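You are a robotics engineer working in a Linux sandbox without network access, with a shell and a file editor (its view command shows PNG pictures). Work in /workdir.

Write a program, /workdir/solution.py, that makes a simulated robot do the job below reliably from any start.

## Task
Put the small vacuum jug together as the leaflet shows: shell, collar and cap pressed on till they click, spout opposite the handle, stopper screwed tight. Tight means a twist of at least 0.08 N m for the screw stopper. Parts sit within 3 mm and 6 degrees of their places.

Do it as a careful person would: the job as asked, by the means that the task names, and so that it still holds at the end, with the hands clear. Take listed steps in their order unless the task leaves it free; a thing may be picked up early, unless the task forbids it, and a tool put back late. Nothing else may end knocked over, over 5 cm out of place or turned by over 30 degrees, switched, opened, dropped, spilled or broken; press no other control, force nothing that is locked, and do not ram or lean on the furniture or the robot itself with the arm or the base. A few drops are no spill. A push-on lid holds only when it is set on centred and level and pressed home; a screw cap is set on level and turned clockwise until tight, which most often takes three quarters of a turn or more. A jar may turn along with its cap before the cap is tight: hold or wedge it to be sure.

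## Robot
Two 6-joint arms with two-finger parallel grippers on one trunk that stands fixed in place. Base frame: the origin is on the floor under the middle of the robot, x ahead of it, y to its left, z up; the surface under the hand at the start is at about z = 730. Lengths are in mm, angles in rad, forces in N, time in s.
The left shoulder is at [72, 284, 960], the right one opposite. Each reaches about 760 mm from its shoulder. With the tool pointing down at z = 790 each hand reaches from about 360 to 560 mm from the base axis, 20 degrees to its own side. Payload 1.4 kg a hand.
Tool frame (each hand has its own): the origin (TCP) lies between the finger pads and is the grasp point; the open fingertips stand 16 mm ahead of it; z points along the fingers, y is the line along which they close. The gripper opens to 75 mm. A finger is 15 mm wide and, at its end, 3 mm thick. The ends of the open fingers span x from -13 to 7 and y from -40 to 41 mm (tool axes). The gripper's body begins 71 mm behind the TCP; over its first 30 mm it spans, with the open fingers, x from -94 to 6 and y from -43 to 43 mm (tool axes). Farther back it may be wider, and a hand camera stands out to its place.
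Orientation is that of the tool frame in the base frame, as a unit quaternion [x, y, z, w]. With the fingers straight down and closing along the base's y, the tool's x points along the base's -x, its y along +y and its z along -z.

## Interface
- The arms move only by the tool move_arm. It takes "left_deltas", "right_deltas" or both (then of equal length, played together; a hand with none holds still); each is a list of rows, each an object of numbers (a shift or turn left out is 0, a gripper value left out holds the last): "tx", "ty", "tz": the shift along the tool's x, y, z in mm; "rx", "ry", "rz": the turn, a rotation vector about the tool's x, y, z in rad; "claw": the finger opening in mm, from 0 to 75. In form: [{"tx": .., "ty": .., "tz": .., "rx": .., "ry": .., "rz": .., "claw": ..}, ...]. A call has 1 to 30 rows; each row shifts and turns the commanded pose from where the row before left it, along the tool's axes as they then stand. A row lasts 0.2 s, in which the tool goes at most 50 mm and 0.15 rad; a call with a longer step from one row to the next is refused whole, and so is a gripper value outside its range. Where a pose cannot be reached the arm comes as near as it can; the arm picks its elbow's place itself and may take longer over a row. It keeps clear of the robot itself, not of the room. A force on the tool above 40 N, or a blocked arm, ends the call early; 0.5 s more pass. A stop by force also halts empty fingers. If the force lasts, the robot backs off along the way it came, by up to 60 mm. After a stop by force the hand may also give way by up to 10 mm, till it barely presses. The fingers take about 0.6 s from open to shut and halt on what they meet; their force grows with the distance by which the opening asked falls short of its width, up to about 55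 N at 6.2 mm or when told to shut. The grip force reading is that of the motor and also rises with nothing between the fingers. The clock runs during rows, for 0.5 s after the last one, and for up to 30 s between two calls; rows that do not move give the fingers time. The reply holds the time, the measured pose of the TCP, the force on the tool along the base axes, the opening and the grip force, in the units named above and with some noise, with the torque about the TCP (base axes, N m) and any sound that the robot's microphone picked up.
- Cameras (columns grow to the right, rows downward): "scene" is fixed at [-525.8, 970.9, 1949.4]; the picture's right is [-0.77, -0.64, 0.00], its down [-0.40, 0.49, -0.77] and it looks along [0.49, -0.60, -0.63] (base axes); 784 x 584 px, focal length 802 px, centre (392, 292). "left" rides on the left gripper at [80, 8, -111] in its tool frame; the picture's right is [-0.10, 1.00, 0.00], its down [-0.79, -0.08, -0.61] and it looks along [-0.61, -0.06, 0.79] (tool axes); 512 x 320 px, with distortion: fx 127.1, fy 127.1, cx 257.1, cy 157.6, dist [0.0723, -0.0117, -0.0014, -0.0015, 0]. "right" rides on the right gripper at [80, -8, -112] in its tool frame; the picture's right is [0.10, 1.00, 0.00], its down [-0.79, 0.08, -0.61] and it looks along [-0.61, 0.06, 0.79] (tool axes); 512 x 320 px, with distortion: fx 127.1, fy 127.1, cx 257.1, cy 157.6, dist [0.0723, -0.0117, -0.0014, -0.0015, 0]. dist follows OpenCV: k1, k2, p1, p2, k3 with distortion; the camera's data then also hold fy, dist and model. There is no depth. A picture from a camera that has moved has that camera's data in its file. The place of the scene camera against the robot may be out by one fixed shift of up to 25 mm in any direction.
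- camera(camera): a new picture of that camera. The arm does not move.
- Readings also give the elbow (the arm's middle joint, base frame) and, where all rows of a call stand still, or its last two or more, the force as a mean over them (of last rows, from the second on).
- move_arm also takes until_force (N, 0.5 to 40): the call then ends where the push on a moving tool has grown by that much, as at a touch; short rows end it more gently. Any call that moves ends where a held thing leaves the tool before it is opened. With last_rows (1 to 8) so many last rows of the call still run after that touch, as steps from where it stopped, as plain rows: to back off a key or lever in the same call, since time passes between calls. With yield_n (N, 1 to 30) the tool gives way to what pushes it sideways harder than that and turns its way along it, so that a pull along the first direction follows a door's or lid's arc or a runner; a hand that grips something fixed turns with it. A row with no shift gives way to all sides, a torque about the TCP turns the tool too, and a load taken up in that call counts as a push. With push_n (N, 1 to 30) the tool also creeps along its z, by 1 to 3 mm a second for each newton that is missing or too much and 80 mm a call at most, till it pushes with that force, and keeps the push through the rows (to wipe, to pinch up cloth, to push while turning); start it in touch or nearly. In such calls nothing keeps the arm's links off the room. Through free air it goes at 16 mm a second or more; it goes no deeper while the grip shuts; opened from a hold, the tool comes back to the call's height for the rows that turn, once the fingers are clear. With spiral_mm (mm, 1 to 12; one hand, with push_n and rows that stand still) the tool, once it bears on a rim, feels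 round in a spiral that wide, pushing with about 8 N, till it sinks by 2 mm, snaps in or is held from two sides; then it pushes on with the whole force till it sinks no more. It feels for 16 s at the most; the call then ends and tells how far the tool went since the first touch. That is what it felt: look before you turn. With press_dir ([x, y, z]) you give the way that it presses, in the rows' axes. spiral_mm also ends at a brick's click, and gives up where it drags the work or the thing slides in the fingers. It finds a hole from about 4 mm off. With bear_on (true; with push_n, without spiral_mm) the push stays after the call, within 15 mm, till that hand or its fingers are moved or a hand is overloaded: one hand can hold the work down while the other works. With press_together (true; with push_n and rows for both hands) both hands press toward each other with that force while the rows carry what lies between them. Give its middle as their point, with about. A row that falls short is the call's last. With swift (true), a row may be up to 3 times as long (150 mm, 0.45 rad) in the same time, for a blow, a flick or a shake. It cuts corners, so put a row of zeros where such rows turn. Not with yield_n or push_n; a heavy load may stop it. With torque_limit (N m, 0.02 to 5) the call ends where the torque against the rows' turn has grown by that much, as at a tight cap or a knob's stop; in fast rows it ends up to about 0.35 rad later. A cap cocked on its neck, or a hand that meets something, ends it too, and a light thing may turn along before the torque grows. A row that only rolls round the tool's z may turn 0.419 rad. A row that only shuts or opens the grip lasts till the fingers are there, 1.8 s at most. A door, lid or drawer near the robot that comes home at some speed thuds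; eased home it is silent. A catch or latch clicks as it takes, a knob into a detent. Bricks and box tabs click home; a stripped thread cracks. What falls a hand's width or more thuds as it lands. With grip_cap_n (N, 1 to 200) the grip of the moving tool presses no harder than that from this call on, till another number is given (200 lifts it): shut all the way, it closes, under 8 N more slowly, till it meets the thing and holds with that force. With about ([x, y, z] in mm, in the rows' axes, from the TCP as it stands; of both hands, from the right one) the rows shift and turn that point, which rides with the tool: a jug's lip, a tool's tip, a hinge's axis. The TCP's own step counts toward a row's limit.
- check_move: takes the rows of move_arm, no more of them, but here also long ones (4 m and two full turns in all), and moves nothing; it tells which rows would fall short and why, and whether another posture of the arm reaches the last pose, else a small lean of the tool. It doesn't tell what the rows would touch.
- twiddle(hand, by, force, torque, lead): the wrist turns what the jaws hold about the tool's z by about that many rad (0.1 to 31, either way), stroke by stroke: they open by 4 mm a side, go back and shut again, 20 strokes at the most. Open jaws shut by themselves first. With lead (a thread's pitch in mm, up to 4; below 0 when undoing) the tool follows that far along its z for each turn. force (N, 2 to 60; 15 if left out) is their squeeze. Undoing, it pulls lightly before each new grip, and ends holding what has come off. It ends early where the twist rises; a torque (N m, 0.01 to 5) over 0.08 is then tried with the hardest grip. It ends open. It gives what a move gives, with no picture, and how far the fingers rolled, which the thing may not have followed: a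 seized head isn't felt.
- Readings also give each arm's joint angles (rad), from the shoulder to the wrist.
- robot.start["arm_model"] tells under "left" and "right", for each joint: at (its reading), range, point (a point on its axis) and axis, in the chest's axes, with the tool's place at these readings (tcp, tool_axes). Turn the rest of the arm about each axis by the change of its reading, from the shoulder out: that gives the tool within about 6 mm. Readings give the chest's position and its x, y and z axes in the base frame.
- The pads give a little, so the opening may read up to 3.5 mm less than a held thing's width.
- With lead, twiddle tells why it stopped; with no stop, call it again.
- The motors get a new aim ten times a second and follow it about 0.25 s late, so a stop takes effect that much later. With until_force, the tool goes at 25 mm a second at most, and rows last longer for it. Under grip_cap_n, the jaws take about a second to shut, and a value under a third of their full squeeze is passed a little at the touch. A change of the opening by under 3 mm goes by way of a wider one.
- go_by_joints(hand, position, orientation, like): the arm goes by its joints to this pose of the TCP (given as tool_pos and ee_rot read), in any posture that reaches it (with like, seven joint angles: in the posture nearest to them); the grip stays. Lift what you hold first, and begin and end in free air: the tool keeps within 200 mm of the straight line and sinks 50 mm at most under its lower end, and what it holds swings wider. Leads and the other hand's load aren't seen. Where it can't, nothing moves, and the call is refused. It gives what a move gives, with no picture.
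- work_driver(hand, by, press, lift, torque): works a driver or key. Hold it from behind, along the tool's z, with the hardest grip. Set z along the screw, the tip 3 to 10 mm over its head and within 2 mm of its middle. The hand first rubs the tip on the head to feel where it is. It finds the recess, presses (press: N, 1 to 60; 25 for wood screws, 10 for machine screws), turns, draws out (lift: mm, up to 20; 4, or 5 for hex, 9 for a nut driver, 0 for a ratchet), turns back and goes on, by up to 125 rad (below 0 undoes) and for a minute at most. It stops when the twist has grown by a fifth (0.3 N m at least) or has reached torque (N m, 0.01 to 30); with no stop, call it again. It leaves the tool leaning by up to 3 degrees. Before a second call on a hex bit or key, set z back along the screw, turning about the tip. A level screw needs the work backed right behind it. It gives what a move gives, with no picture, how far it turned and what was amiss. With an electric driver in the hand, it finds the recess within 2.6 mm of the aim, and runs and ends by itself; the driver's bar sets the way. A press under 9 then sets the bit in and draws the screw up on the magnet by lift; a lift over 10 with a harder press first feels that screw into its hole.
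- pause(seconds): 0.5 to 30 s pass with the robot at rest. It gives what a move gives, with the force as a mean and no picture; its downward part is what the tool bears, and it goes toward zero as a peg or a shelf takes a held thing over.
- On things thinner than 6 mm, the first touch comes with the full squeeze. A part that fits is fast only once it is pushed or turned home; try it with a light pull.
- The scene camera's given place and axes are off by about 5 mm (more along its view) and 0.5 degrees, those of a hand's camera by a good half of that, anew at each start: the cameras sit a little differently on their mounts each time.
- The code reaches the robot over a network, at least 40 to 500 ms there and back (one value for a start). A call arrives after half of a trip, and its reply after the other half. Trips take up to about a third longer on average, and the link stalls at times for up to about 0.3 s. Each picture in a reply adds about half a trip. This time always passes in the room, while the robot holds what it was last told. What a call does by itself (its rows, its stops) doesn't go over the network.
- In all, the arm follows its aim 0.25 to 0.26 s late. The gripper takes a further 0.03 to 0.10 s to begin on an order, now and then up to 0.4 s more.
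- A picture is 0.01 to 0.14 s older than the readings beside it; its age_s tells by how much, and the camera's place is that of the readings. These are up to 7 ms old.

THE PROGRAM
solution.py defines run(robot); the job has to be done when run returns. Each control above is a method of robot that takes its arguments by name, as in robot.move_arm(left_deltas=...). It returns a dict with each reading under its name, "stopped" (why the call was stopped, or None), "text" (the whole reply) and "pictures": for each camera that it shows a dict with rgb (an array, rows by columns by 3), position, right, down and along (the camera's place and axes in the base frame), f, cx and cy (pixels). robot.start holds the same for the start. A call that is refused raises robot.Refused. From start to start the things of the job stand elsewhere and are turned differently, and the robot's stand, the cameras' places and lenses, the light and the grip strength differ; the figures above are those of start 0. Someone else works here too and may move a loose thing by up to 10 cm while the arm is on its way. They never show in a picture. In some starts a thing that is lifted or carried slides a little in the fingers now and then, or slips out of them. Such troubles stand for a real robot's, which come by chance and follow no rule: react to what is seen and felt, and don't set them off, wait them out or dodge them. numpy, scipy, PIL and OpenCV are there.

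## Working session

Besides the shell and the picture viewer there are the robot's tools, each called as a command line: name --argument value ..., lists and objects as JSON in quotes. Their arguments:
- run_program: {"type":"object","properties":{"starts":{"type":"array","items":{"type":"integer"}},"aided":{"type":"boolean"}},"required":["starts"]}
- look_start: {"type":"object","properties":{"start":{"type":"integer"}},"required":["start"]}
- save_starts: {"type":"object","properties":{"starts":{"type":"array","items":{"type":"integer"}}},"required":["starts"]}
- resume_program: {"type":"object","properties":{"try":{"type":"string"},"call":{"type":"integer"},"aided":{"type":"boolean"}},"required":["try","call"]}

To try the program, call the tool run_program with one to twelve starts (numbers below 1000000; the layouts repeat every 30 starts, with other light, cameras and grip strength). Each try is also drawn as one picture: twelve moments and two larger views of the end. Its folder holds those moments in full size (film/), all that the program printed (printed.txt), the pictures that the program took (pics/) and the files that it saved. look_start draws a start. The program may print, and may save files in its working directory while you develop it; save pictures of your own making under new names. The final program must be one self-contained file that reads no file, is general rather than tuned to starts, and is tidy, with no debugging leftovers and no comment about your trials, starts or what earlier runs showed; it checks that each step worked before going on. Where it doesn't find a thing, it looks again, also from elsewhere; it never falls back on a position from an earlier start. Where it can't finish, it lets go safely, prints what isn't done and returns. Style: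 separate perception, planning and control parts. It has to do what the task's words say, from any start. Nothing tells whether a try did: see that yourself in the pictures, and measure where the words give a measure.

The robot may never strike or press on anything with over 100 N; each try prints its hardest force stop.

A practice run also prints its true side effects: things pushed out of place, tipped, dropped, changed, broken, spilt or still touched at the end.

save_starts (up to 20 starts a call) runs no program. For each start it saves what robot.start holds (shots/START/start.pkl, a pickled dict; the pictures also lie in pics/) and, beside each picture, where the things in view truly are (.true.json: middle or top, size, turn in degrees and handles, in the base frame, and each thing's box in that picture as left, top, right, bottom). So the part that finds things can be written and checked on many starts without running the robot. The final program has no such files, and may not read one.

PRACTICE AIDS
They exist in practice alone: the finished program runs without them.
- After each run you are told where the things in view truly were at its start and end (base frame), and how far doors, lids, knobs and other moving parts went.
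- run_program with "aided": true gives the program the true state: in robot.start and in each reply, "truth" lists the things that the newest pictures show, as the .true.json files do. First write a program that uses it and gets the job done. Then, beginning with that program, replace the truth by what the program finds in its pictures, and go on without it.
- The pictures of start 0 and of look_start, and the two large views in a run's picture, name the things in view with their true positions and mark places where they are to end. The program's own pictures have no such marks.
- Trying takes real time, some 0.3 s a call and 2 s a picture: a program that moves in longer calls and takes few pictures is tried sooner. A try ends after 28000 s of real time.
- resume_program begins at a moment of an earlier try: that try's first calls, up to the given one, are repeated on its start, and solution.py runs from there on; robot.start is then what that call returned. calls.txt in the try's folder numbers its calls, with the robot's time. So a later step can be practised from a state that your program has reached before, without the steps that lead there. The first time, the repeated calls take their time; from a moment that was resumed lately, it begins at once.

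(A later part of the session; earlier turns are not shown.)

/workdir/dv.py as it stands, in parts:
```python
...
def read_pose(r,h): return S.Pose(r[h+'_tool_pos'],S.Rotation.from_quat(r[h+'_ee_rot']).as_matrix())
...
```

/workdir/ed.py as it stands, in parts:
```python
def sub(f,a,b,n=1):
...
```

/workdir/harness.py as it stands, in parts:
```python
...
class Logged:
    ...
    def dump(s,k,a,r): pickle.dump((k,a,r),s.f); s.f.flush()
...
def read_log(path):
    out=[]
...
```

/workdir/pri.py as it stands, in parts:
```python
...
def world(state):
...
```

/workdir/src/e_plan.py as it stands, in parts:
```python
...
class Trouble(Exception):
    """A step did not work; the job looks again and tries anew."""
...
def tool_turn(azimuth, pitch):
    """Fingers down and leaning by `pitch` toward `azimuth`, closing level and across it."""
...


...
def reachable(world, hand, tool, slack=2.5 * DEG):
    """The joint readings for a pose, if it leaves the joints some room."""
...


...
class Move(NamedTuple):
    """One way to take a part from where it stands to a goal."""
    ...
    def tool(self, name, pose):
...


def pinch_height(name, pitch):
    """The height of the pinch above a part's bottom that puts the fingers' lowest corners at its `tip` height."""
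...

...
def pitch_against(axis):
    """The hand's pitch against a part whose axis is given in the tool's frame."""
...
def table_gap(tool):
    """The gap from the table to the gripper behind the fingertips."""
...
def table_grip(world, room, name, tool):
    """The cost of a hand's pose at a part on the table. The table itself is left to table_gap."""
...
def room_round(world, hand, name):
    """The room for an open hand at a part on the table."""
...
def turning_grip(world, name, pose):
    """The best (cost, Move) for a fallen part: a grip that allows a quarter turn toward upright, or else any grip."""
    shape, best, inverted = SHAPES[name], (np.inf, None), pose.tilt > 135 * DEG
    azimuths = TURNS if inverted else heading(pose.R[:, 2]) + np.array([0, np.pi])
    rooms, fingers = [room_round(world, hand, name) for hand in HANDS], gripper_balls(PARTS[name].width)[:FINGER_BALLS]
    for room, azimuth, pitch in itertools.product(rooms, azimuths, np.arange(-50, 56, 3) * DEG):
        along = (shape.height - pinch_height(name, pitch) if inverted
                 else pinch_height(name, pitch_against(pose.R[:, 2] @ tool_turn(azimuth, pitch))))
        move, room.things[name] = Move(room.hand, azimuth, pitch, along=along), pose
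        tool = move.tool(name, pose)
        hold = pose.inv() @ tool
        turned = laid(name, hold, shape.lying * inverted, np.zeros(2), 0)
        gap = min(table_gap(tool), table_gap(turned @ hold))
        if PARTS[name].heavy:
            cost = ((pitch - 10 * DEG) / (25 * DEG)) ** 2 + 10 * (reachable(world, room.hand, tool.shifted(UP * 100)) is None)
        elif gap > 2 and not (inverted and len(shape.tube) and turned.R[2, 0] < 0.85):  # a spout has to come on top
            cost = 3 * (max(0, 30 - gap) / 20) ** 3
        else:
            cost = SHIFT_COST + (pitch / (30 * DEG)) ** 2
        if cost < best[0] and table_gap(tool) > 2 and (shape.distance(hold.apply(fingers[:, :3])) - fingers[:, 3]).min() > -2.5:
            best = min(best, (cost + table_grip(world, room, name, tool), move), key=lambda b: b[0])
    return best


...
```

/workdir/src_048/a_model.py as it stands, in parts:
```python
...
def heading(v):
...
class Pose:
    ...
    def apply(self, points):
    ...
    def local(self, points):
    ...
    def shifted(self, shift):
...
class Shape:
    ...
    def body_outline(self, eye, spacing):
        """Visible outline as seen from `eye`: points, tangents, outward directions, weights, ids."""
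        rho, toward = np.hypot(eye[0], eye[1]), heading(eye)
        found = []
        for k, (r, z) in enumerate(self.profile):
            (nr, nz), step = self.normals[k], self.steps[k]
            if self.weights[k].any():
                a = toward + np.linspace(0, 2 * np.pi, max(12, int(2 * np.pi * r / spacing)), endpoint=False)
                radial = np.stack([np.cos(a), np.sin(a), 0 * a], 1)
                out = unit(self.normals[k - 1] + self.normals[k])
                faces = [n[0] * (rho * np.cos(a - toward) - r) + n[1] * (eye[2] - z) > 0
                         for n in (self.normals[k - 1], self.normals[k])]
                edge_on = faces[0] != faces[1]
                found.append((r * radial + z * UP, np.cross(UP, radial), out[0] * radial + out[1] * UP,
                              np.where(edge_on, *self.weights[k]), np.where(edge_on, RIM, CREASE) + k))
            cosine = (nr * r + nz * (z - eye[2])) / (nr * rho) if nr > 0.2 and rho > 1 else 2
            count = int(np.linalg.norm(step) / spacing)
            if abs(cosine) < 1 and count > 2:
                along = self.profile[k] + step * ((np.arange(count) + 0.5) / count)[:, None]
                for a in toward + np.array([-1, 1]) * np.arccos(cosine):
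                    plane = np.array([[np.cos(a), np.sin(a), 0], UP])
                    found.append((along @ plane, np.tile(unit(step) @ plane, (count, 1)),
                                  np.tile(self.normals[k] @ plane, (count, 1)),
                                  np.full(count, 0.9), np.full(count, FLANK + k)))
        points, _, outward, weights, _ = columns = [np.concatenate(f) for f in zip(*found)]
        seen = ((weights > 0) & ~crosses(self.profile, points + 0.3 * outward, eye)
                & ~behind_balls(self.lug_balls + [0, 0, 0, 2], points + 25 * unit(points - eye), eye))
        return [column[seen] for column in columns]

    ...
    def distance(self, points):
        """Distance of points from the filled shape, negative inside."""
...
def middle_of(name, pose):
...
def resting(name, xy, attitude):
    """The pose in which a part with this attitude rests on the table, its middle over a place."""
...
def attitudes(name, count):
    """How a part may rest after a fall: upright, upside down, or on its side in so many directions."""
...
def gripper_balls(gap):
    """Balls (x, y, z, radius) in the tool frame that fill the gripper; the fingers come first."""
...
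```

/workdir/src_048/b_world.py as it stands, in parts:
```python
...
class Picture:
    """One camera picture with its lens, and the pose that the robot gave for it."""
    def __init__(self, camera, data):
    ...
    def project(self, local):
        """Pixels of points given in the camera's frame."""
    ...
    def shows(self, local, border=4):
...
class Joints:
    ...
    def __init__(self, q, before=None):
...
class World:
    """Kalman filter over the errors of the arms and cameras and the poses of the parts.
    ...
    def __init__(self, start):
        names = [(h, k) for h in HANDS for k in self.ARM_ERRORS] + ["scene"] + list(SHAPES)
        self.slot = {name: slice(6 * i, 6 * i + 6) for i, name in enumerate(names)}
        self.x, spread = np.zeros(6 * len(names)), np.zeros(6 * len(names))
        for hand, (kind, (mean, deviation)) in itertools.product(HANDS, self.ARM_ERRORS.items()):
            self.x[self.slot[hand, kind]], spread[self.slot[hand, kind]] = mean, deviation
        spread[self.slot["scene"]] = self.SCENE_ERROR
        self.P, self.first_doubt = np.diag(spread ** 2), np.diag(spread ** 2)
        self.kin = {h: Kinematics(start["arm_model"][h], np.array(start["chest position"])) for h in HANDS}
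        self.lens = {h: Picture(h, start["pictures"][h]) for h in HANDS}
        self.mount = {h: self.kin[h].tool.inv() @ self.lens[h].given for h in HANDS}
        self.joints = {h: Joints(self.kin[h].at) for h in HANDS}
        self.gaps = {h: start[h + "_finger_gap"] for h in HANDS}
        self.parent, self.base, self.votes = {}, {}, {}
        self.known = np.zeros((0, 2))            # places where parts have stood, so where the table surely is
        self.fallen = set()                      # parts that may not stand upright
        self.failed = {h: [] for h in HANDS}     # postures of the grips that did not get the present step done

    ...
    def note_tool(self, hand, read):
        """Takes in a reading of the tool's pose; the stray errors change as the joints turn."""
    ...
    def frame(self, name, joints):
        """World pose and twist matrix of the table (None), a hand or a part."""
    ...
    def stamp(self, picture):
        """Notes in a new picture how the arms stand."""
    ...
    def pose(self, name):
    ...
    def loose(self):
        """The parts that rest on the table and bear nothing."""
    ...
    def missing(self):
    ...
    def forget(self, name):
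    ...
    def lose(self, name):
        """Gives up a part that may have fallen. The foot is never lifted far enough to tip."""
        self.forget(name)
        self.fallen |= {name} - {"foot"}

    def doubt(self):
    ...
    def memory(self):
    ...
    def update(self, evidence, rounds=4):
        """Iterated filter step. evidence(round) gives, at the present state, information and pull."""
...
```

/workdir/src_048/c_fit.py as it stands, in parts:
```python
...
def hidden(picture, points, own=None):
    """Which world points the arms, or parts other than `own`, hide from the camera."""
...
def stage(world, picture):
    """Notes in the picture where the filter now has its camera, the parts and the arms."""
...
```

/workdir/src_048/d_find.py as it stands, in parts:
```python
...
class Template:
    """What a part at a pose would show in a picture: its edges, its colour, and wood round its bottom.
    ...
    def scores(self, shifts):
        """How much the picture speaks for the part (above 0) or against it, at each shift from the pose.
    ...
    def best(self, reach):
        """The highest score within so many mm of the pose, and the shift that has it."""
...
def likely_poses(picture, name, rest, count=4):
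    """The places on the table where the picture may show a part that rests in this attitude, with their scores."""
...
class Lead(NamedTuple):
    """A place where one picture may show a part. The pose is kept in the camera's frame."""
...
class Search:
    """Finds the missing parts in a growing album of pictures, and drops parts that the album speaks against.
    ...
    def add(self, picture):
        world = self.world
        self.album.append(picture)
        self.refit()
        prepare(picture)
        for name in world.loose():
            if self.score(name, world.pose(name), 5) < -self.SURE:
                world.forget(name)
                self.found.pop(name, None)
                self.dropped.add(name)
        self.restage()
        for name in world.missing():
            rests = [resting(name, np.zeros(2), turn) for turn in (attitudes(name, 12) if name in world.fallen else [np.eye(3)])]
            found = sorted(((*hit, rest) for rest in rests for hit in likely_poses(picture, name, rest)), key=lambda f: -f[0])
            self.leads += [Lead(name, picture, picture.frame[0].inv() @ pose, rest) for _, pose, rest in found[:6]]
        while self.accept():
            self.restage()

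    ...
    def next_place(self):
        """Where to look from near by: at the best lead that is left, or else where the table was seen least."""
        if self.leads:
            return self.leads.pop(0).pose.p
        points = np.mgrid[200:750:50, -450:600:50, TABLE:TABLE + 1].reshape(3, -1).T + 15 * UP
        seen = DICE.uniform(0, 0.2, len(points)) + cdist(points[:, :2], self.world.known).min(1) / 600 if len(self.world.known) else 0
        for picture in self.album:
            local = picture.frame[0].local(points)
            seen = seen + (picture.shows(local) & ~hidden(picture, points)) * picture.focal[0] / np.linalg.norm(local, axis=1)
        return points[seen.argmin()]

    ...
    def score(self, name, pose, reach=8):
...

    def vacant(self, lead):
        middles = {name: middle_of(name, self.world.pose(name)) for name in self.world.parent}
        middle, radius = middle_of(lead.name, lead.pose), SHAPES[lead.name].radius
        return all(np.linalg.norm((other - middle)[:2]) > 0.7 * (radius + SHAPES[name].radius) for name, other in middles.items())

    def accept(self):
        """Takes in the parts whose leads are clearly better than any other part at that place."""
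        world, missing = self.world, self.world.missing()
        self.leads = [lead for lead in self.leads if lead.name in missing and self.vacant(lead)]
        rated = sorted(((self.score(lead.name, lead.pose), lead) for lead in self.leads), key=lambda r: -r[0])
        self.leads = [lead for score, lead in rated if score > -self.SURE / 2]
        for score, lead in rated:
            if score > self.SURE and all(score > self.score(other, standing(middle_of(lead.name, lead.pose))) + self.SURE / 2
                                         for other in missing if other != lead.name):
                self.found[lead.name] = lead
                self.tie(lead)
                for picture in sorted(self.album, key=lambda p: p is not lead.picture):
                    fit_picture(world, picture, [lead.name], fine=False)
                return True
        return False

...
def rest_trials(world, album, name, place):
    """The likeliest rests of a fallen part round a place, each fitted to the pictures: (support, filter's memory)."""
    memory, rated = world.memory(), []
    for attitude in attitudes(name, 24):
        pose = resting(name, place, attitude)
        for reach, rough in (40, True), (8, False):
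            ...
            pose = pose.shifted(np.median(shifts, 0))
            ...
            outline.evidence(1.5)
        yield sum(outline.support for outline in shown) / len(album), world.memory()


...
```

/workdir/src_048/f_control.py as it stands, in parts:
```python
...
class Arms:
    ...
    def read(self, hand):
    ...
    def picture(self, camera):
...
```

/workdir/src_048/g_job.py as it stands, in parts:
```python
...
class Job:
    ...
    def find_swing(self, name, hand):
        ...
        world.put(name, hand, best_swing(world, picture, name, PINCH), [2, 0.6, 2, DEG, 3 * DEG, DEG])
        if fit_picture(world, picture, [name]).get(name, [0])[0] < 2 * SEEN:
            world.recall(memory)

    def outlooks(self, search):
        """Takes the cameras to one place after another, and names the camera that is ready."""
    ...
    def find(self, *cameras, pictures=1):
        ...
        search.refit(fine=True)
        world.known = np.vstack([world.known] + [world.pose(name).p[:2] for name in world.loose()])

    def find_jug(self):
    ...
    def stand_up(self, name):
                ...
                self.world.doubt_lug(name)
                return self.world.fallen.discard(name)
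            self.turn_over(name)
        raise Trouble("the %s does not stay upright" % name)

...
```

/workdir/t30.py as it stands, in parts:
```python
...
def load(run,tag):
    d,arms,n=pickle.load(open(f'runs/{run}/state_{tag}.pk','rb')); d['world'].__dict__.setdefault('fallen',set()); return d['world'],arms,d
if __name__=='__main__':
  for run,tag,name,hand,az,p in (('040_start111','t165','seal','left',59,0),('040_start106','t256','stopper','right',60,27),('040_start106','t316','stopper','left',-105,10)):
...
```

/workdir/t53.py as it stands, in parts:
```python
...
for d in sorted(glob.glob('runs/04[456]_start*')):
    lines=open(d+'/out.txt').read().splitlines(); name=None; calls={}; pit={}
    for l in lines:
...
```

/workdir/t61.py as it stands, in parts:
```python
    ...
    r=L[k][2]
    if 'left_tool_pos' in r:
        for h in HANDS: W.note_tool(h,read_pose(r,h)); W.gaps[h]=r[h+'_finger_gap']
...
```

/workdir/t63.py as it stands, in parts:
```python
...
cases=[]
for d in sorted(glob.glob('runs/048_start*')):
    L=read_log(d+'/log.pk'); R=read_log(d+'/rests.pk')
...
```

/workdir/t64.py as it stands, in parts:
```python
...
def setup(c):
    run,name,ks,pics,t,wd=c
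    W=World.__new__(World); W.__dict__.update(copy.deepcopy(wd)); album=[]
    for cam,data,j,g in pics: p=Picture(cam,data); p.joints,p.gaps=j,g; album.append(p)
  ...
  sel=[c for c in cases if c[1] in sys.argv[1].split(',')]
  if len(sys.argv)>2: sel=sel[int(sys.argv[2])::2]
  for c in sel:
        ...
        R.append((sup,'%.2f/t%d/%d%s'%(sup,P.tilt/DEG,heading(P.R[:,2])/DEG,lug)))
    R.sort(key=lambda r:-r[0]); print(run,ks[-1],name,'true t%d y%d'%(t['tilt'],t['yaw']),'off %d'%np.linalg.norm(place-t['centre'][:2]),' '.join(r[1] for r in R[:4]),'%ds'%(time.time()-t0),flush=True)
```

```bash
cd /workdir; cat > t65.py <<'E'
"""cache the searches of the rig: state at the fall + the pictures till the next #fell"""
from t30 import *
from harness import read_log
import glob,re
cases=[]
for d in sorted(glob.glob('runs/048_start*')):
    L=read_log(d+'/log.pk'); txt=open(d+'/out.txt').read()
    for m in re.finditer(r'\[(\d+)\] STATE fell_(\w+)',txt):
        n,name=int(m[1]),m[2]; e=re.search(r'\[(\d+)\] #fell',txt[m.end():])
        if not e: continue
        dd,arms,k=pickle.load(open(f'{d}/state_fell_{name}.pk','rb'))
        if k!=n: continue
        end=int(e[1]); seq=[]; T={}
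        for k in range(1,end+1):
            r=L[k][2]
            for t in r.get('truth') or []:
                if NAMES.get(t['name'])==name:
                    T=t
                    if k<=n-1: T0=t
            if k>n: seq.append((L[k][0],L[k][1].get('camera'),{x:v for x,v in r.items() if x!='pictures' or L[k][0]=='camera'}))
        cases.append((d[-3:],name,dd['world'],seq,T,T0))
pickle.dump(cases,open('search_cases.pk','wb'))
for c in cases: print(c[0],c[1],len([s for s in c[3] if s[0]=='camera']),c[4]['centre'],c[4]['tilt'],'moved %d'%np.linalg.norm(np.subtract(c[4]['centre'],c[5]['centre'])[:2]))
E
cat > t66.py <<'E'
"""replay cached searches: python t66.py run:name ... """
from t30 import *
import time
cases=pickle.load(open('search_cases.pk','rb'))
def replay(c,verbose):
    run,name,W,seq,T,T0=c; W=copy.deepcopy(W); tc=np.array(T['centre'][:2]); t0=time.time()
    if isinstance(World.__init__.__code__.co_consts,tuple) and hasattr(World,'lose'): W.fallen={name:np.array(T0['centre'][:2])} if 'fallen[' in open('src/b_world.py').read() else {name}
    W.forget(name); s=Search(W)
    for kind,cam,r in seq:
        if 'left_tool_pos' in r:
            for h in HANDS: W.note_tool(h,read_pose(r,h)); W.gaps[h]=r[h+'_finger_gap']
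        if kind=='camera':
            s.add(W.stamp(Picture(cam,r['pictures'][cam])))
            if verbose: print(' ',cam,W.missing(),' '.join('%.1f/d%d/t%d/%d'%(s.score(l.name,l.pose),np.linalg.norm(middle_of(l.name,l.pose)[:2]-tc),l.pose.tilt/DEG,heading(l.pose.R[:,2])/DEG) for l in s.leads[:6]),flush=True)
            if not W.missing(): break
    print(run,name,'true t%d y%d'%(T['tilt'],T['yaw']),'pics',len(s.album),W.missing() or 'off %d t%d score %.1f'%(np.linalg.norm(middle_of(name,W.pose(name))[:2]-tc),W.pose(name).tilt/DEG,s.score(name,W.pose(name))),'%ds'%(time.time()-t0),flush=True)
    return W,s
if __name__=='__main__':
    for a in sys.argv[1:]:
        if ':' in a: [replay(c,True) for c in cases if a=='%s:%s'%c[:2]]
        else: [replay(c,False) for c in cases[int(a)::2]]
E
export OMP_NUM_THREADS=1; python t65.py; (python t66.py 221:infuser 219:liner > a.txt & python t66.py 214:infuser 215:liner 211:liner 214:shell > b.txt; wait); cat a.txt b.txt
```

```text
210 cap 4 [284.0, -372.0, 737.0] 180 moved 0
210 infuser 4 [487.0, -168.0, 749.0] 85 moved 0
210 shell 2 [396.0, 254.0, 804.0] 0 moved 0
211 seal 4 [450.0, -40.0, 735.0] 180 moved 0
211 collar 3 [278.0, 311.0, 750.0] 180 moved 0
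211 liner 7 [602.0, 165.0, 770.0] 90 moved 0
212 stopper 4 [424.0, -265.0, 743.0] 180 moved 0
212 collar 6 [398.0, -105.0, 750.0] 0 moved 29
212 cap 7 [303.0, -181.0, 737.0] 0 moved 60
213 stopper 9 [557.0, -276.0, 743.0] 0 moved 0
213 seal 4 [317.0, -70.0, 735.0] 180 moved 0
213 infuser 7 [459.0, -49.0, 749.0] 85 moved 0
213 shell 3 [406.0, 429.0, 768.0] 94 moved 10
214 cap 3 [336.0, -83.0, 737.0] 180 moved 0
214 infuser 30 [325.0, 1.0, 749.0] 85 moved 0
214 shell 18 [311.0, 183.0, 767.0] 94 moved 0
215 seal 7 [386.0, -50.0, 735.0] 0 moved 20
215 collar 3 [574.0, -302.0, 755.0] 90 moved 90
215 liner 2 [418.0, 81.0, 770.0] 90 moved 0
216 stopper 1 [762.0, -93.0, 743.0] 0 moved 22
216 collar 4 [388.0, 148.0, 750.0] 180 moved 0
216 cap 4 [549.0, -184.0, 737.0] 180 moved 0
217 stopper 3 [401.0, -339.0, 743.0] 0 moved 0
217 seal 4 [252.0, -323.0, 735.0] 180 moved 0
217 infuser 3 [427.0, -89.0, 749.0] 85 moved 0
217 shell 3 [350.0, 363.0, 804.0] 0 moved 0
218 cap 4 [389.0, -269.0, 737.0] 180 moved 0
218 infuser 6 [461.0, -57.0, 749.0] 85 moved 0
218 shell 5 [500.0, 362.0, 768.0] 94 moved 0
219 seal 3 [367.0, -131.0, 735.0] 180 moved 0
219 collar 3 [502.0, -125.0, 755.0] 90 moved 0
219 liner 2 [580.0, 239.0, 770.0] 90 moved 0
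220 stopper 4 [320.0, 93.0, 743.0] 180 moved 0
220 collar 3 [444.0, -132.0, 750.0] 180 moved 0
220 cap 3 [426.0, -119.0, 737.0] 180 moved 0
221 stopper 1 [518.0, 123.0, 757.0] 90 moved 0
221 seal 4 [316.0, 431.0, 735.0] 180 moved 0
221 infuser 18 [515.0, -164.0, 749.0] 85 moved 0
221 shell 10 [290.0, 477.0, 768.0] 94 moved 0
  right ['infuser'] 1.1/d36/t180/0 0.3/d26/t85/-59 0.3/d338/t85/90
  left ['infuser'] 1.1/d36/t180/0 0.3/d26/t85/-59 0.3/d338/t85/90
  scene ['infuser'] 0.8/d36/t180/0 0.5/d331/t85/29 0.5/d297/t85/90 0.4/d332/t85/-150 0.4/d26/t85/-59 -0.0/d338/t85/90
  scene ['infuser'] 0.9/d331/t85/29 0.8/d36/t180/0 0.8/d332/t85/-150 0.5/d297/t85/90 0.5/d334/t85/-150 0.3/d26/t85/-59
  left ['infuser'] 0.9/d331/t85/29 0.8/d36/t180/0 0.8/d332/t85/-150 0.5/d297/t85/90 0.5/d334/t85/-150 0.3/d26/t85/-59
  left ['infuser'] 0.8/d36/t180/0 0.4/d26/t85/-59 -0.9/d338/t85/90
  left ['infuser'] 0.7/d26/t85/-59 -0.2/d36/t180/0
  right ['infuser'] 0.8/d16/t85/-59 0.7/d26/t85/-59 0.5/d22/t85/119 -0.3/d22/t85/150
  right ['infuser'] 0.4/d16/t85/-59 0.4/d22/t85/119 -0.2/d26/t85/-59 -0.3/d21/t85/150
  right ['infuser'] 0.8/d16/t85/-59 0.7/d22/t85/119 0.7/d18/t85/-59 0.4/d25/t85/119 0.3/d26/t85/-59 -0.2/d22/t85/150
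  right ['infuser'] 0.0/d18/t85/-59 -0.3/d22/t85/119 -0.3/d16/t85/-59 -0.5/d25/t85/119 -0.9/d25/t85/-59
  right ['infuser'] -0.1/d15/t85/-59 -0.4/d18/t85/-59 -0.6/d22/t85/119 -0.8/d25/t85/119
  right ['infuser'] -0.0/d15/t85/-59 -0.8/d22/t85/119 -0.9/d18/t85/-59
  right ['infuser'] -0.3/d15/t85/-59 -0.5/d11/t85/119 -0.8/d22/t85/119
  right ['infuser'] -0.8/d11/t85/119
  right ['infuser'] -0.7/d11/t85/119
  left ['infuser'] -0.9/d11/t85/119
  left ['infuser'] -0.8/d11/t85/119
221 infuser true t85 y44 pics 18 ['infuser'] 99s
  right ['liner'] 1.4/d366/t90/-90 1.1/d14/t90/-59 1.0/d361/t90/-90 0.8/d38/t90/150 0.8/d371/t90/90 0.8/d399/t0/0
  left [] 
219 liner true t90 y24 pics 2 off 367 t90 score 1.1 4s
  right ['infuser'] 0.4/d268/t180/0 0.3/d353/t85/59 0.3/d380/t85/-120
  left ['infuser'] 0.4/d268/t180/0 0.3/d581/t180/0
  scene ['infuser'] 0.5/d549/t85/180 -0.2/d268/t180/0
  scene ['infuser'] 0.4/d549/t85/180 -0.8/d268/t180/0
  left ['infuser'] 0.4/d549/t85/180
  left ['infuser'] 0.5/d549/t85/180
  left ['infuser'] 0.3/d549/t85/180 -0.5/d441/t180/0
  right ['infuser'] -0.2/d549/t85/180 -0.6/d441/t180/0
  right ['infuser'] -0.3/d549/t85/180 -0.7/d441/t180/0
  right ['infuser'] -0.3/d549/t85/180 -0.7/d441/t180/0
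  right ['infuser'] -0.7/d441/t180/0
  left ['infuser'] 1.1/d450/t180/0 -0.9/d446/t0/0
  left ['infuser'] 0.7/d448/t180/0 -0.1/d466/t85/90
  right ['infuser'] 0.7/d448/t180/0 -0.1/d466/t85/90
  scene ['infuser'] 0.7/d448/t180/0 -0.1/d466/t85/90 -0.8/d442/t85/90
  scene ['infuser'] 0.6/d448/t180/0 -0.1/d466/t85/90 -0.8/d442/t85/90
  left ['infuser'] 0.5/d448/t180/0 0.3/d607/t180/0 -0.2/d466/t85/90 -0.8/d442/t85/90
  left ['infuser'] 0.6/d448/t180/0 0.2/d589/t85/-90 0.1/d607/t180/0 -0.2/d466/t85/90 -0.8/d442/t85/90
  left ['infuser'] 0.4/d589/t85/-90 0.1/d448/t180/0 -0.0/d608/t180/0 -0.3/d466/t85/90 -0.6/d445/t180/0 -0.9/d442/t85/90
  right ['infuser'] 0.2/d589/t85/-90 -0.0/d448/t180/0 -0.0/d608/t180/0 -0.4/d466/t85/90 -0.7/d445/t180/0 -1.0/d442/t85/90
  right ['infuser'] 0.2/d589/t85/-90 -0.1/d608/t180/0 -0.2/d448/t180/0 -0.5/d466/t85/90 -0.8/d445/t180/0
  right ['infuser'] 0.1/d589/t85/-90 -0.1/d608/t180/0 -0.2/d448/t180/0 -0.6/d466/t85/90 -0.8/d445/t180/0
  left ['infuser'] 0.3/d590/t85/-90 0.2/d449/t180/0 0.2/d608/t180/0 -0.7/d446/t180/0 -0.8/d466/t85/90
  left ['infuser'] 0.5/d608/t180/0 0.1/d591/t85/-90 -0.0/d449/t180/0 -0.9/d448/t180/0 -0.9/d597/t85/90 -1.0/d467/t85/90
  left ['infuser'] 0.4/d608/t180/0 0.3/d591/t85/-90 -0.4/d448/t180/0 -0.9/d448/t180/0
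  left ['infuser'] 0.5/d608/t180/0 0.3/d591/t85/-90 -0.8/d448/t180/0
  left ['infuser'] 0.3/d608/t180/0 0.3/d590/t85/-90 -0.7/d448/t180/0
  left ['infuser'] 0.4/d591/t85/-90 0.3/d608/t180/0 -0.9/d448/t180/0
  left ['infuser'] 0.1/d591/t85/-90 0.0/d608/t180/0
  left ['infuser'] 0.1/d591/t85/-90 -0.2/d608/t180/0
214 infuser true t85 y30 pics 30 ['infuser'] 215s
  right ['liner'] 1.4/d400/t90/-90 1.4/d631/t90/180 1.3/d635/t90/0 1.2/d665/t90/0 0.9/d657/t90/-150 0.7/d632/t90/29
  left [] 
215 liner true t90 y52 pics 2 off 403 t90 score 2.4 4s
  right ['liner'] 0.5/d22/t90/150 0.5/d16/t90/119 0.5/d47/t90/59 0.4/d32/t90/90
  left ['liner'] 1.0/d729/t90/-90 0.9/d690/t90/0 0.9/d725/t90/-120 0.9/d712/t90/-150 0.8/d688/t90/180 0.6/d692/t90/150
  scene ['liner'] 1.7/d703/t90/0 1.0/d690/t90/0 0.7/d717/t90/180 0.6/d694/t90/150 0.3/d693/t90/0 0.2/d691/t90/0
  scene ['liner'] 1.6/d724/t90/0 1.4/d703/t90/0 1.2/d785/t90/0 1.0/d720/t90/0 0.8/d690/t90/0 0.7/d717/t90/180
  left ['liner'] 1.6/d724/t90/0 1.4/d703/t90/0 1.2/d785/t90/0 1.0/d720/t90/0 0.9/d690/t90/0 0.7/d717/t90/180
  left ['liner'] 2.0/d703/t90/0 1.6/d724/t90/0 1.1/d688/t90/0 1.0/d720/t90/0 0.8/d785/t90/0 0.7/d717/t90/180
  left [] 
211 liner true t90 y-164 pics 7 off 725 t90 score 2.4 24s
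  left ['shell'] 0.7/d673/t94/180 0.6/d518/t0/0 0.4/d472/t94/59 0.4/d463/t94/-90 0.3/d817/t94/0
  right ['shell'] 0.6/d518/t0/0 0.4/d472/t94/59 0.4/d463/t94/-90
  scene ['shell'] 0.6/d518/t0/0 -0.3/d755/t94/0 -0.7/d463/t94/-90
  scene ['shell'] 0.6/d518/t0/0 -0.1/d755/t94/0 -0.1/d755/t94/0
  left ['shell'] 0.1/d518/t0/0 -0.1/d755/t94/0 -0.1/d755/t94/0
  left ['shell', 'infuser'] 0.7/d755/t94/0 0.7/d755/t94/0 0.1/d517/t0/0
  left ['shell', 'infuser'] 0.7/d517/t0/0 -0.4/d755/t94/0 -0.4/d755/t94/0
  right ['shell', 'infuser'] 0.3/d517/t0/0 -0.9/d479/t94/-90
  right ['shell', 'infuser'] -0.1/d517/t0/0
  right ['shell', 'infuser'] -0.1/d517/t0/0
  right ['shell', 'infuser'] -0.1/d517/t0/0
  left ['shell', 'infuser'] 0.3/d491/t94/90 0.3/d495/t94/90 0.2/d491/t94/90
  left ['shell', 'infuser'] 1.1/d490/t94/90 1.0/d489/t94/90 0.9/d494/t94/90 0.6/d494/t94/90 0.3/d490/t94/90 -0.9/d492/t94/-90
  left ['shell', 'infuser'] 1.7/d495/t94/90 1.6/d494/t94/90 1.5/d490/t94/90 1.5/d488/t94/90 1.4/d489/t94/90 0.4/d492/t94/90
  left ['shell', 'infuser'] 1.5/d495/t94/90 1.4/d494/t94/90 1.2/d491/t94/90 1.2/d489/t94/90 0.6/d489/t94/90 0.0/d492/t94/90
  left ['shell', 'infuser'] 1.0/d489/t94/90 0.9/d491/t94/90 0.8/d495/t94/90 0.6/d494/t94/90 0.4/d489/t94/90 -0.1/d490/t94/90
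  left ['shell', 'infuser'] -0.4/d489/t94/90 -0.7/d495/t94/90 -0.7/d494/t94/90 -0.7/d491/t94/90
  left ['shell', 'infuser'] -0.3/d496/t94/90 -0.5/d490/t94/90 -0.6/d491/t94/90
214 shell true t94 y-29 pics 18 ['shell', 'infuser'] 69s
```

```bash
cd /workdir; cat > t67.py <<'E'
from t66 import *
ims=[]
for key in sys.argv[1:]:
  for c in cases:
    if key=='%s:%s'%c[:2]:
        run,name,W,seq,T,T0=c; W=copy.deepcopy(W); row=[]
        for kind,cam,r in seq:
            if 'left_tool_pos' in r:
                for h in HANDS: W.note_tool(h,read_pose(r,h)); W.gaps[h]=r[h+'_finger_gap']
            if kind=='camera':
                p=W.stamp(Picture(cam,r['pictures'][cam])); stage(W,p); l=p.frame[0].local(np.array([T['centre']]))
                if p.shows(l,20)[0] and not hidden(p,np.array([T['centre']]))[0]:
                    u,v=p.project(l)[0]; s=90*p.focal[0]/np.linalg.norm(l)
                    M=np.array([[100/s,0,100-u*100/s],[0,100/s,100-v*100/s]]); row.append((-s,cv2.warpAffine(p.rgb,M,(200,200),flags=cv2.INTER_CUBIC)))
        row=[x[1] for x in sorted(row,key=lambda x:x[0])][:7]; row+=[np.zeros((200,200,3),np.uint8)]*(7-len(row)); ims.append(np.hstack(row))
cv2.imwrite('v.png',np.vstack(ims)[...,::-1])
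E
OMP_NUM_THREADS=1 python t67.py 214:shell 214:infuser 221:infuser 211:liner 219:liner
```

```text
(no output)
```

View /workdir/v.png

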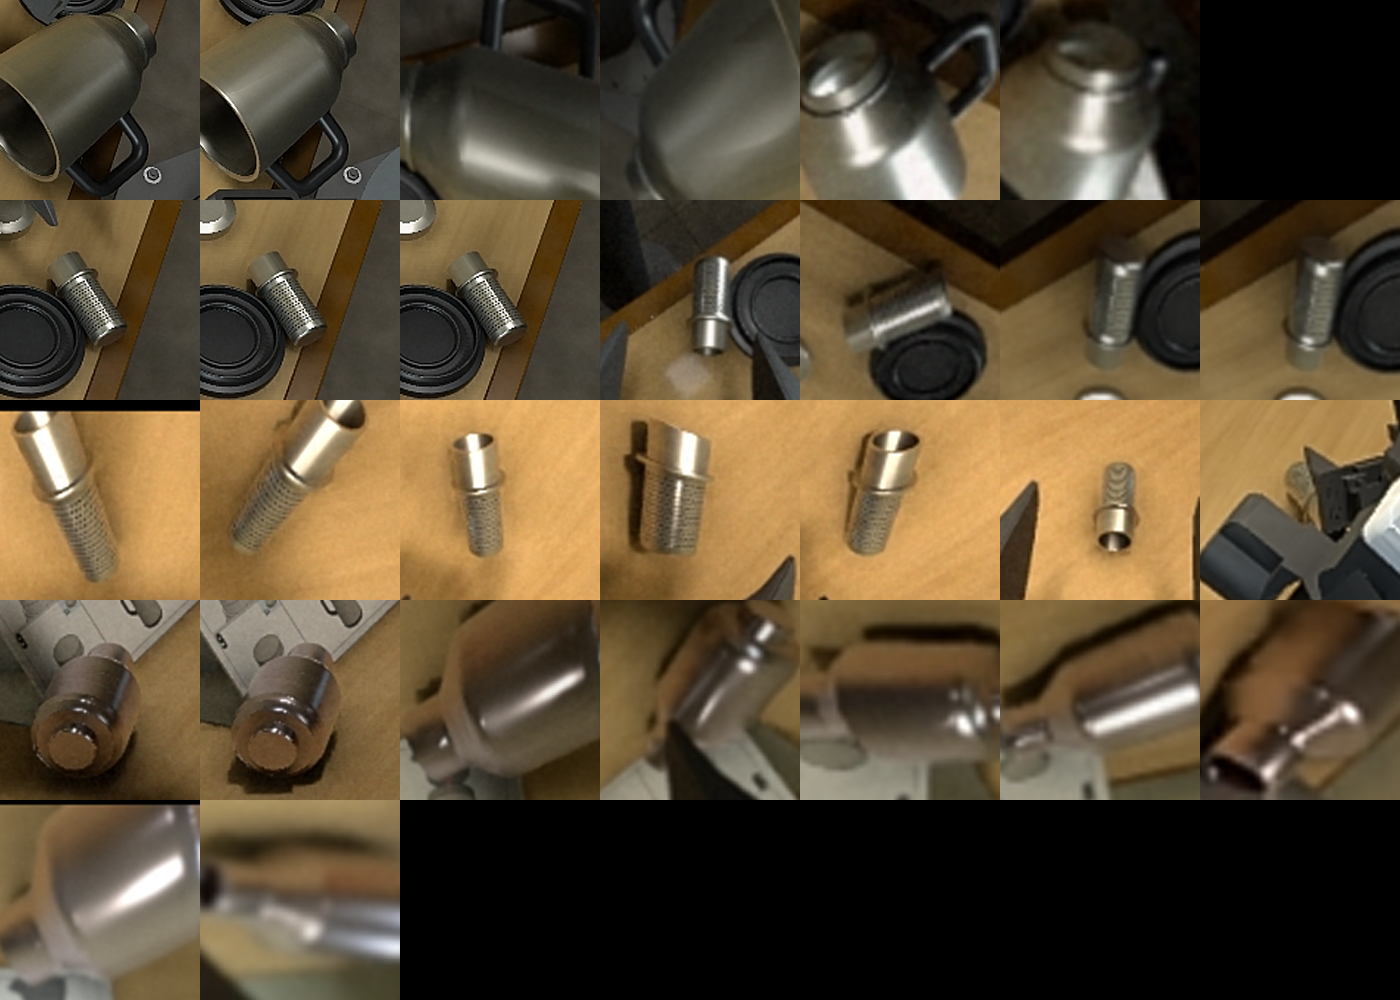

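```bash
cd /workdir; cat ed.py; cat > e1.py <<'E'
from ed import *
sub('b','''        self.fallen = set()                      # parts that may not stand upright
''','''        self.fallen = {}                         # parts that may not stand upright, with the places where they were lost
''')
sub('b','''        self.forget(name)
        self.fallen |= {name} - {"foot"}
''','''        if name != "foot":
            self.fallen[name] = self.pose(name).p[None, :2] if name in self.parent else self.fallen.get(name, self.known)
        self.forget(name)
''')
sub('d','''    found = []
    while len(found) < count and scores.max(initial=0) > 0:
        point = points[scores.argmax()]
        score, shift = Template(picture, name, rest.shifted(point - middle)).best(8)
        found.append((score, rest.shifted(point + shift - middle)))
        scores[np.linalg.norm(points - point, axis=1) < 35] = 0
    return [(score, pose) for score, pose in found if score > 0.2]
''','''    found, turns = [], np.arange(-12, 13, 6) * DEG if abs(rest.R[2, 2]) < 0.5 else [0]
    while len(found) < count and scores.max(initial=0) > 0:
        point = points[scores.argmax()]
        poses = [resting(name, point[:2], rot(UP * turn) @ rest.R) for turn in turns]
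        score, shift, pose = max(((*Template(picture, name, pose).best(8), pose) for pose in poses), key=lambda fit: fit[0])
        found.append((score, pose.shifted(shift)))
        scores[np.linalg.norm(points - point, axis=1) < 35] = 0
    return [(score, pose) for score, pose in found if score > 0.2]
''')
sub('d','''            found = sorted(((*hit, rest) for rest in rests for hit in likely_poses(picture, name, rest)), key=lambda f: -f[0])
            self.leads += [Lead(name, picture, picture.frame[0].inv() @ pose, rest) for _, pose, rest in found[:6]]
''','''            found = sorted((hit for rest in rests for hit in likely_poses(picture, name, rest)),
                           key=lambda hit: -hit[0] - self.favour(name, hit[1]))
            self.leads += [Lead(name, picture, picture.frame[0].inv() @ pose, pose) for _, pose in found[:6]]
''')
sub('d','''        seen = DICE.uniform(0, 0.2, len(points)) + cdist(points[:, :2], self.world.known).min(1) / 600 if len(self.world.known) else 0
''','''        places = np.vstack([self.world.fallen.get(name, self.world.known) for name in self.world.missing()] + [[400, 0]])
        seen = DICE.uniform(0, 0.2, len(points)) + cdist(points[:, :2], places).min(1) / 600
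''')
sub('d','''    def vacant(self, lead):''','''    def favour(self, name, pose):
        """What a fallen part's nearness to where it was lost adds to a score. It will be examined, so a faint lead may do."""
        if name not in self.world.fallen:
            return 0
        away = np.linalg.norm(self.world.fallen[name] - middle_of(name, pose)[:2], axis=1).min()
        return max(min(0.15 * len(self.album), 1.3) - max(0, away - 130) / 60, 0 if pose.upright else -3)

    def vacant(self, lead):''')
sub('d','''        rated = sorted(((self.score(lead.name, lead.pose), lead) for lead in self.leads), key=lambda r: -r[0])
''','''        rated = sorted(((self.score(lead.name, lead.pose) + self.favour(lead.name, lead.pose), lead) for lead in self.leads),
                       key=lambda r: -r[0])
''')
sub('d','''    for attitude in attitudes(name, 24):''','''    for attitude in attitudes(name, max(24, int(SHAPES[name].height / 2))):''')
sub('d','''        yield sum(outline.support for outline in shown) / len(album), world.memory()
''','''        lug = np.max(sum(map(lug_votes, shown))) if len(SHAPES[name].tube) else 0
        yield sum(outline.support for outline in shown) / len(album) * (1 + np.clip(lug, 0, 20) / 160), world.memory()
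''')
sub('g','''        world.known = np.vstack([world.known] + [world.pose(name).p[:2] for name in world.loose()])
''','''        world.known = np.vstack([world.known] + [world.pose(name).p[:2] for name in world.loose() if name not in world.fallen])
''')
sub('g','''< 2 * SEEN:
            raise Trouble("it is not clear how the %s lies" % name)
''','''< 2 * SEEN:
            self.world.forget(name)
            raise Trouble("it is not clear how the %s lies" % name)
''')
sub('g','''                return self.world.fallen.discard(name)
''','''                return self.world.fallen.pop(name)
''')
E
python e1.py; python - <<'E'
import re
s=open('/workdir/t66.py').read()
a=s.index("    if isinstance(World"); b=s.index("    W.forget(name); s=Search")
s=s[:a]+"    last=W.base[name].p[:2] if PARTS[name].heavy else min((W.tool(h).p[:2] for h in HANDS),key=lambda p:np.linalg.norm(p-tc)); W.fallen={name:last[None]}\n"+s[b:]
s=s.replace("'pics',len(s.album)","'moved %d'%np.linalg.norm(last-tc),'pics',len(s.album)")
open('/workdir/t66.py','w').write(s)
E
export OMP_NUM_THREADS=1; (timeout 560 python t66.py 0 > a.txt & timeout 560 python t66.py 1 > b.txt; wait); sort a.txt b.txt
```

```text
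def sub(f,a,b,n=1):
    f='/workdir/src/'+{'a':'a_model','b':'b_world','c':'c_fit','d':'d_find','e':'e_plan','f':'f_control','g':'g_job'}[f]+'.py' if len(f)==1 else f
    s=open(f).read(); assert s.count(a)>=1,(f,a); assert n==0 or s.count(a)==n,(f,a,s.count(a)); open(f,'w').write(s.replace(a,b))
def between(f,a,b,new):
    f='/workdir/src/'+{'a':'a_model','b':'b_world','c':'c_fit','d':'d_find','e':'e_plan','f':'f_control','g':'g_job'}[f]+'.py' if len(f)==1 else f
    s=open(f).read(); assert s.count(a)==1,(a,s.count(a)); i=s.index(a); j=s.index(b,i+1) if b else len(s); open(f,'w').write(s[:i]+new+s[j:])
210 cap true t180 y13 moved 30 pics 4 off 9 t0 score 2.4 24s
210 infuser true t85 y-115 moved 59 pics 2 off 5 t84 score 1.7 5s
210 shell true t0 y-92 moved 123 pics 2 off 18 t0 score 2.7 7s
211 collar true t180 y116 moved 132 pics 3 off 5 t179 score 4.8 10s
211 liner true t90 y-164 moved 106 pics 2 off 7 t90 score 1.2 7s
211 seal true t180 y99 moved 16 pics 4 off 6 t179 score 2.5 24s
212 cap true t0 y-19 moved 44 pics 7 off 4 t0 score 1.0 38s
212 collar true t0 y171 moved 44 pics 4 off 7 t179 score 2.2 16s
212 stopper true t180 y-131 moved 4 pics 4 off 3 t0 score 2.9 25s
213 infuser true t85 y31 moved 48 pics 1 off 5 t85 score 2.4 6s
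213 stopper true t0 y-83 moved 36 pics 8 off 5 t0 score 1.6 41s
214 cap true t180 y58 moved 45 pics 3 off 12 t179 score 3.4 18s
214 shell true t94 y-29 moved 134 pics 18 ['infuser'] 52s
215 collar true t90 y-146 moved 73 pics 1 off 8 t90 score 2.3 4s
216 cap true t180 y-65 moved 30 pics 3 off 4 t179 score 1.7 18s
216 stopper true t0 y166 moved 45 pics 1 off 4 t0 score 3.1 3s
217 seal true t180 y132 moved 55 pics 3 off 3 t180 score 1.8 15s
217 shell true t0 y-89 moved 94 pics 2 off 16 t0 score 1.8 6s
218 infuser true t85 y-1 moved 103 pics 1 off 4 t85 score 2.5 5s
219 liner true t90 y24 moved 85 pics 2 off 3 t90 score 2.2 6s
219 seal true t180 y-165 moved 26 pics 3 off 3 t179 score 2.4 17s
220 collar true t180 y88 moved 45 pics 3 off 8 t180 score 2.7 11s
221 infuser true t85 y44 moved 91 pics 1 off 15 t85 score 2.7 6s
221 stopper true t90 y134 moved 32 pics 1 off 12 t90 score 2.8 4s
```

```bash
cd /workdir; export OMP_NUM_THREADS=1; sed -i 's/else: \[replay(c,False) for c in cases\[int(a)::2\]\]/else: [replay(c,False) for c in cases[int(a)::2] if c[:2]!=("214","infuser")]/' t66.py; (timeout 570 python t66.py 15 > b.txt &) ; cat > t68.py <<'E'
from t30 import *
import glob
for run in ('213','218','221'):
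    f=sorted(glob.glob(f'runs/048_start{run}/state_turn*.pk'),key=lambda x:int(x.split('turn')[1][:-3]))[-3]
    W=pickle.load(open(f,'rb'))[0]['world']; W.failed={h:[] for h in HANDS}; name='shell'; pose=W.pose(name); print(f,pose.p,pose.R[:,2],pose.R[:,0])
    fingers=gripper_balls(52)[:FINGER_BALLS]
    for hand in HANDS:
      room=room_round(W,hand,name)
      for az in heading(pose.R[:,2])+np.array([0,np.pi]):
        o=''
        for pitch in np.arange(-50,56,9)*DEG:
            along=pinch_height(name,pitch_against(pose.R[:,2]@tool_turn(az,pitch))); tool=Move(hand,az,pitch,along=along).tool(name,pose); hold=pose.inv()@tool
            if reachable(W,hand,tool,4*DEG) is not None: o+=' %d:a%d,i%.1f,c%.1f'%(pitch/DEG,along,(SHAPES[name].distance(hold.apply(fingers[:,:3]))-fingers[:,3]).min(),table_grip(W,room,name,tool))
        print(hand,int(az/DEG),o)
E
python t68.py
```

```text
runs/048_start213/state_turn261.pk [334.61 443.31 784.39] [ 1.    0.06 -0.07] [ 0.03 -0.89 -0.45]
left 3  -5:a146,i-0.6,cinf 4:a146,i-0.6,cinf 13:a146,i-0.6,cinf 22:a145,i-0.6,cinf 31:a145,i-2.5,cinf 40:a144,i-3.5,cinf 49:a143,i-5.7,cinf
left 183 
right 3 
right 183 
runs/048_start218/state_turn200.pk [482.81 433.52 784.31] [ 0.44 -0.89 -0.07] [-0.77 -0.34 -0.54]
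left -63  -5:a146,i-0.6,cinf 4:a146,i-0.6,cinf 13:a146,i-0.6,cinf 22:a145,i-0.6,cinf 31:a145,i-2.5,cinf 40:a144,i-3.5,cinf 49:a143,i-5.7,cinf
left 116  -50:a145,i-21.4,cinf -41:a146,i-23.6,cinf -32:a148,i-24.8,cinf -23:a149,i-17.7,cinf -14:a149,i-12.0,cinf -5:a150,i-5.0,cinf
right -63 
right 116 
runs/048_start221/state_turn348.pk [300.63 543.74 784.2 ] [-0.5  -0.86 -0.07] [ 0.79 -0.42 -0.45]
left -120 
left 59  -50:a145,i-21.5,cinf -41:a146,i-23.5,cinf -32:a148,i-24.8,cinf -23:a149,i-17.7,cinf -14:a149,i-12.0,cinf -5:a150,i-5.0,c2.2 4:a150,i-2.2,c1.6 13:a151,i-0.6,cinf 22:a152,i-0.7,cinf 31:a152,i-0.8,cinf
right -120 
right 59 
```

```bash
cd /workdir; export OMP_NUM_THREADS=1; cat > e1.py <<'E'
from ed import *
sub('e','''        if cost < best[0] and table_gap(tool) > 2 and (shape.distance(hold.apply(fingers[:, :3])) - fingers[:, 3]).min() > -2.5:
''','''        overlap = (fingers[:, 3] - shape.distance(hold.apply(fingers[:, :3]))).max()
        if cost < best[0] and table_gap(tool) > 2 and overlap < (1.2 if PARTS[name].heavy else 2.5):
''')
E
python e1.py; python - <<'E'
s=open('/workdir/t64.py').read()
s=s.replace("W.__dict__.update(copy.deepcopy(wd));","W.__dict__.update(copy.deepcopy(wd)); W.fallen={};").replace("  if len(sys.argv)>2:","  sel=[c for c in sel if np.linalg.norm(c[5]['base'][c[1]].p[:2]-c[4]['centre'][:2])<200]\n  if len(sys.argv)>2:")
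open('/workdir/t64.py','w').write(s)
E
python t64.py liner,infuser > a.txt; sleep 100; cat a.txt b.txt
```

```text
210 153 infuser true t85 y-115 off 6 0.77/t84/158 0.73/t84/160 0.51/t85/165 0.48/t85/-27 7s
210 178 infuser true t0 y5 off 5 0.68/t0/48 0.51/t179/-127 0.32/t85/-2 0.26/t85/18 5s
213 211 infuser true t85 y31 off 7 0.69/t85/-66 0.54/t85/-70 0.50/t85/-61 0.38/t85/118 8s
213 237 infuser true t0 y116 off 8 0.74/t0/157 0.51/t179/-89 0.29/t85/9 0.27/t85/-162 8s
217 195 infuser true t85 y30 off 3 0.81/t84/-90 0.50/t85/-96 0.45/t85/87 0.43/t84/152 9s
217 218 infuser true t0 y134 off 3 0.69/t0/143 0.43/t179/-126 0.32/t85/0 0.31/t85/-9 9s
218 147 infuser true t85 y-1 off 3 0.77/t84/-94 0.51/t84/-104 0.40/t85/82 0.37/t85/-106 9s
218 171 infuser true t0 y-151 off 4 0.78/t0/-120 0.38/t85/35 0.38/t179/30 0.32/t85/-144 8s
219 202 liner true t90 y24 off 2 0.53/t89/-65 0.53/t89/-65 0.39/t89/-62 0.24/t90/-55 7s
219 233 liner true t90 y24 off 2 0.59/t89/-65 0.57/t89/-66 0.56/t89/-64 0.55/t89/-66 6s
219 268 liner true t0 y4 off 2 0.63/t0/83 0.22/t89/9 0.21/t89/12 0.21/t89/10 5s
214 shell true t94 y-29 moved 134 pics 18 ['infuser'] 56s
215 collar true t90 y-146 moved 73 pics 1 off 8 t90 score 2.3 6s
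216 stopper true t0 y166 moved 45 pics 1 off 4 t0 score 3.1 3s
216 cap true t180 y-65 moved 30 pics 3 off 4 t179 score 1.7 18s
217 seal true t180 y132 moved 55 pics 3 off 3 t180 score 1.8 13s
217 shell true t0 y-89 moved 94 pics 2 off 16 t0 score 1.8 7s
218 infuser true t85 y-1 moved 103 pics 1 off 4 t85 score 2.5 6s
219 seal true t180 y-165 moved 26 pics 3 off 3 t179 score 2.4 16s
219 liner true t90 y24 moved 85 pics 2 off 3 t90 score 2.2 6s
220 collar true t180 y88 moved 45 pics 3 off 8 t180 score 2.7 11s
221 stopper true t90 y134 moved 32 pics 1 off 12 t90 score 2.8 4s
221 infuser true t85 y44 moved 91 pics 1 off 15 t85 score 2.7 5s
```

```bash
cd /workdir; export OMP_NUM_THREADS=1; (timeout 500 python t66.py 16 > b.txt & timeout 500 python t64.py collar > a.txt; wait); cut -c1-110 a.txt b.txt
```

```text
211 144 collar true t180 y116 off 6 0.71/t179/8/L9 0.56/t0/175/L0? 0.29/t90/-43/L0? 0.21/t89/131/L1? 16s
211 169 collar true t180 y134 off 10 0.64/t179/19/L13 0.48/t0/106/L0? 0.29/t90/18/L0? 0.23/t89/30/L0? 18s
211 197 collar true t90 y-36 off 10 0.86/t90/54/L2? 0.85/t90/55/L2? 0.77/t89/-125/L5? 0.74/t89/-125/L5? 21s
211 233 collar true t180 y52 off 3 0.82/t179/45/L9? 0.64/t0/-136/L0? 0.41/t89/49/L0? 0.36/t89/-133/L0? 17s
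211 258 collar true t90 y168 off 23 0.87/t90/78/L7 0.87/t90/78/L6 0.67/t90/-101/L2? 0.54/t89/-97/L2? 22s
211 296 collar true t0 y16 off 3 0.97/t0/168/L26 0.80/t179/29/L1? 0.38/t90/122/L8? 0.38/t89/48/L13 23s
212 144 collar true t0 y171 off 5 0.88/t0/-149/L18 0.80/t179/107/L0? 0.31/t90/15/L0? 0.25/t89/34/L0? 19s
215 93 collar true t90 y-146 off 6 0.91/t89/123/L19 0.83/t90/-56/L0? 0.83/t90/-56/L0? 0.35/t90/132/L5? 15s
215 120 collar true t90 y53 off 16 0.89/t90/-36/L8? 0.79/t89/143/L0? 0.78/t90/143/L0? 0.29/t179/-40/L4? 16s
215 144 collar true t90 y-4 off 18 0.85/t90/-93/L2? 0.84/t90/-94/L2? 0.73/t90/86/L0? 0.73/t90/86/L0? 18s
215 171 collar true t0 y132 off 11 0.92/t0/19/L15 0.84/t179/152/L2? 0.34/t90/-10/L0? 0.33/t89/13/L9 18s
216 76 collar true t180 y-162 off 7 0.92/t179/-42/L17 0.67/t0/138/L0? 0.33/t90/-28/L0? 0.32/t90/150/L12 17s
216 101 collar true t90 y179 off 59 0.84/t89/-90/L5? 0.71/t90/89/L2? 0.31/t89/69/L6? 0.31/t89/-115/L4? 17s
216 133 collar true t0 y57 off 11 0.93/t0/178/L21 0.79/t179/-3/L0? 0.43/t90/-29/L19 0.31/t89/-60/L4? 13s
219 136 collar true t90 y-134 off 1 0.63/t90/137/L16 0.54/t90/-44/L0? 0.48/t89/-50/L0? 0.37/t90/-32/L7? 15s
219 162 collar true t0 y132 off 7 0.81/t0/-160/L15 0.73/t179/8/L0? 0.36/t90/26/L4? 0.34/t90/-154/L5? 15s
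220 137 collar true t180 y88 off 8 0.90/t179/33/L16 0.68/t0/-152/L4? 0.35/t90/166/L2? 0.35/t90/-9/L0? 16s
220 165 collar true t90 y7 off 59 0.88/t90/96/L3? 0.88/t90/96/L3? 0.82/t90/96/L4? 0.69/t90/-82/L0? 18s
220 196 collar true t0 y-29 off 13 0.88/t0/179/L15 0.84/t179/-10/L0? 0.24/t89/-82/L7? 0.23/t90/-43/L2? 20s
215 seal true t0 y-73 moved 32 pics 7 ['seal'] 51s
215 liner true t90 y52 moved 105 pics 2 ['liner'] 6s
216 collar true t180 y-162 moved 42 pics 4 off 7 t179 score 5.1 21s
217 stopper true t0 y31 moved 62 pics 1 off 4 t0 score 1.9 1s
217 infuser true t85 y30 moved 54 pics 3 off 4 t84 score 2.5 19s
218 cap true t180 y32 moved 34 pics 4 off 6 t0 score 2.2 21s
218 shell true t94 y24 moved 126 pics 5 off 15 t93 score 2.7 21s
219 collar true t90 y-134 moved 68 pics 1 off 7 t89 score 2.2 4s
220 stopper true t180 y115 moved 31 pics 3 off 7 t0 score 1.7 15s
220 cap true t180 y-109 moved 66 pics 3 off 4 t180 score 2.0 17s
221 seal true t180 y-34 moved 17 pics 4 off 11 t0 score 2.0 22s
221 shell true t94 y152 moved 104 pics 10 ['infuser'] 20s
```

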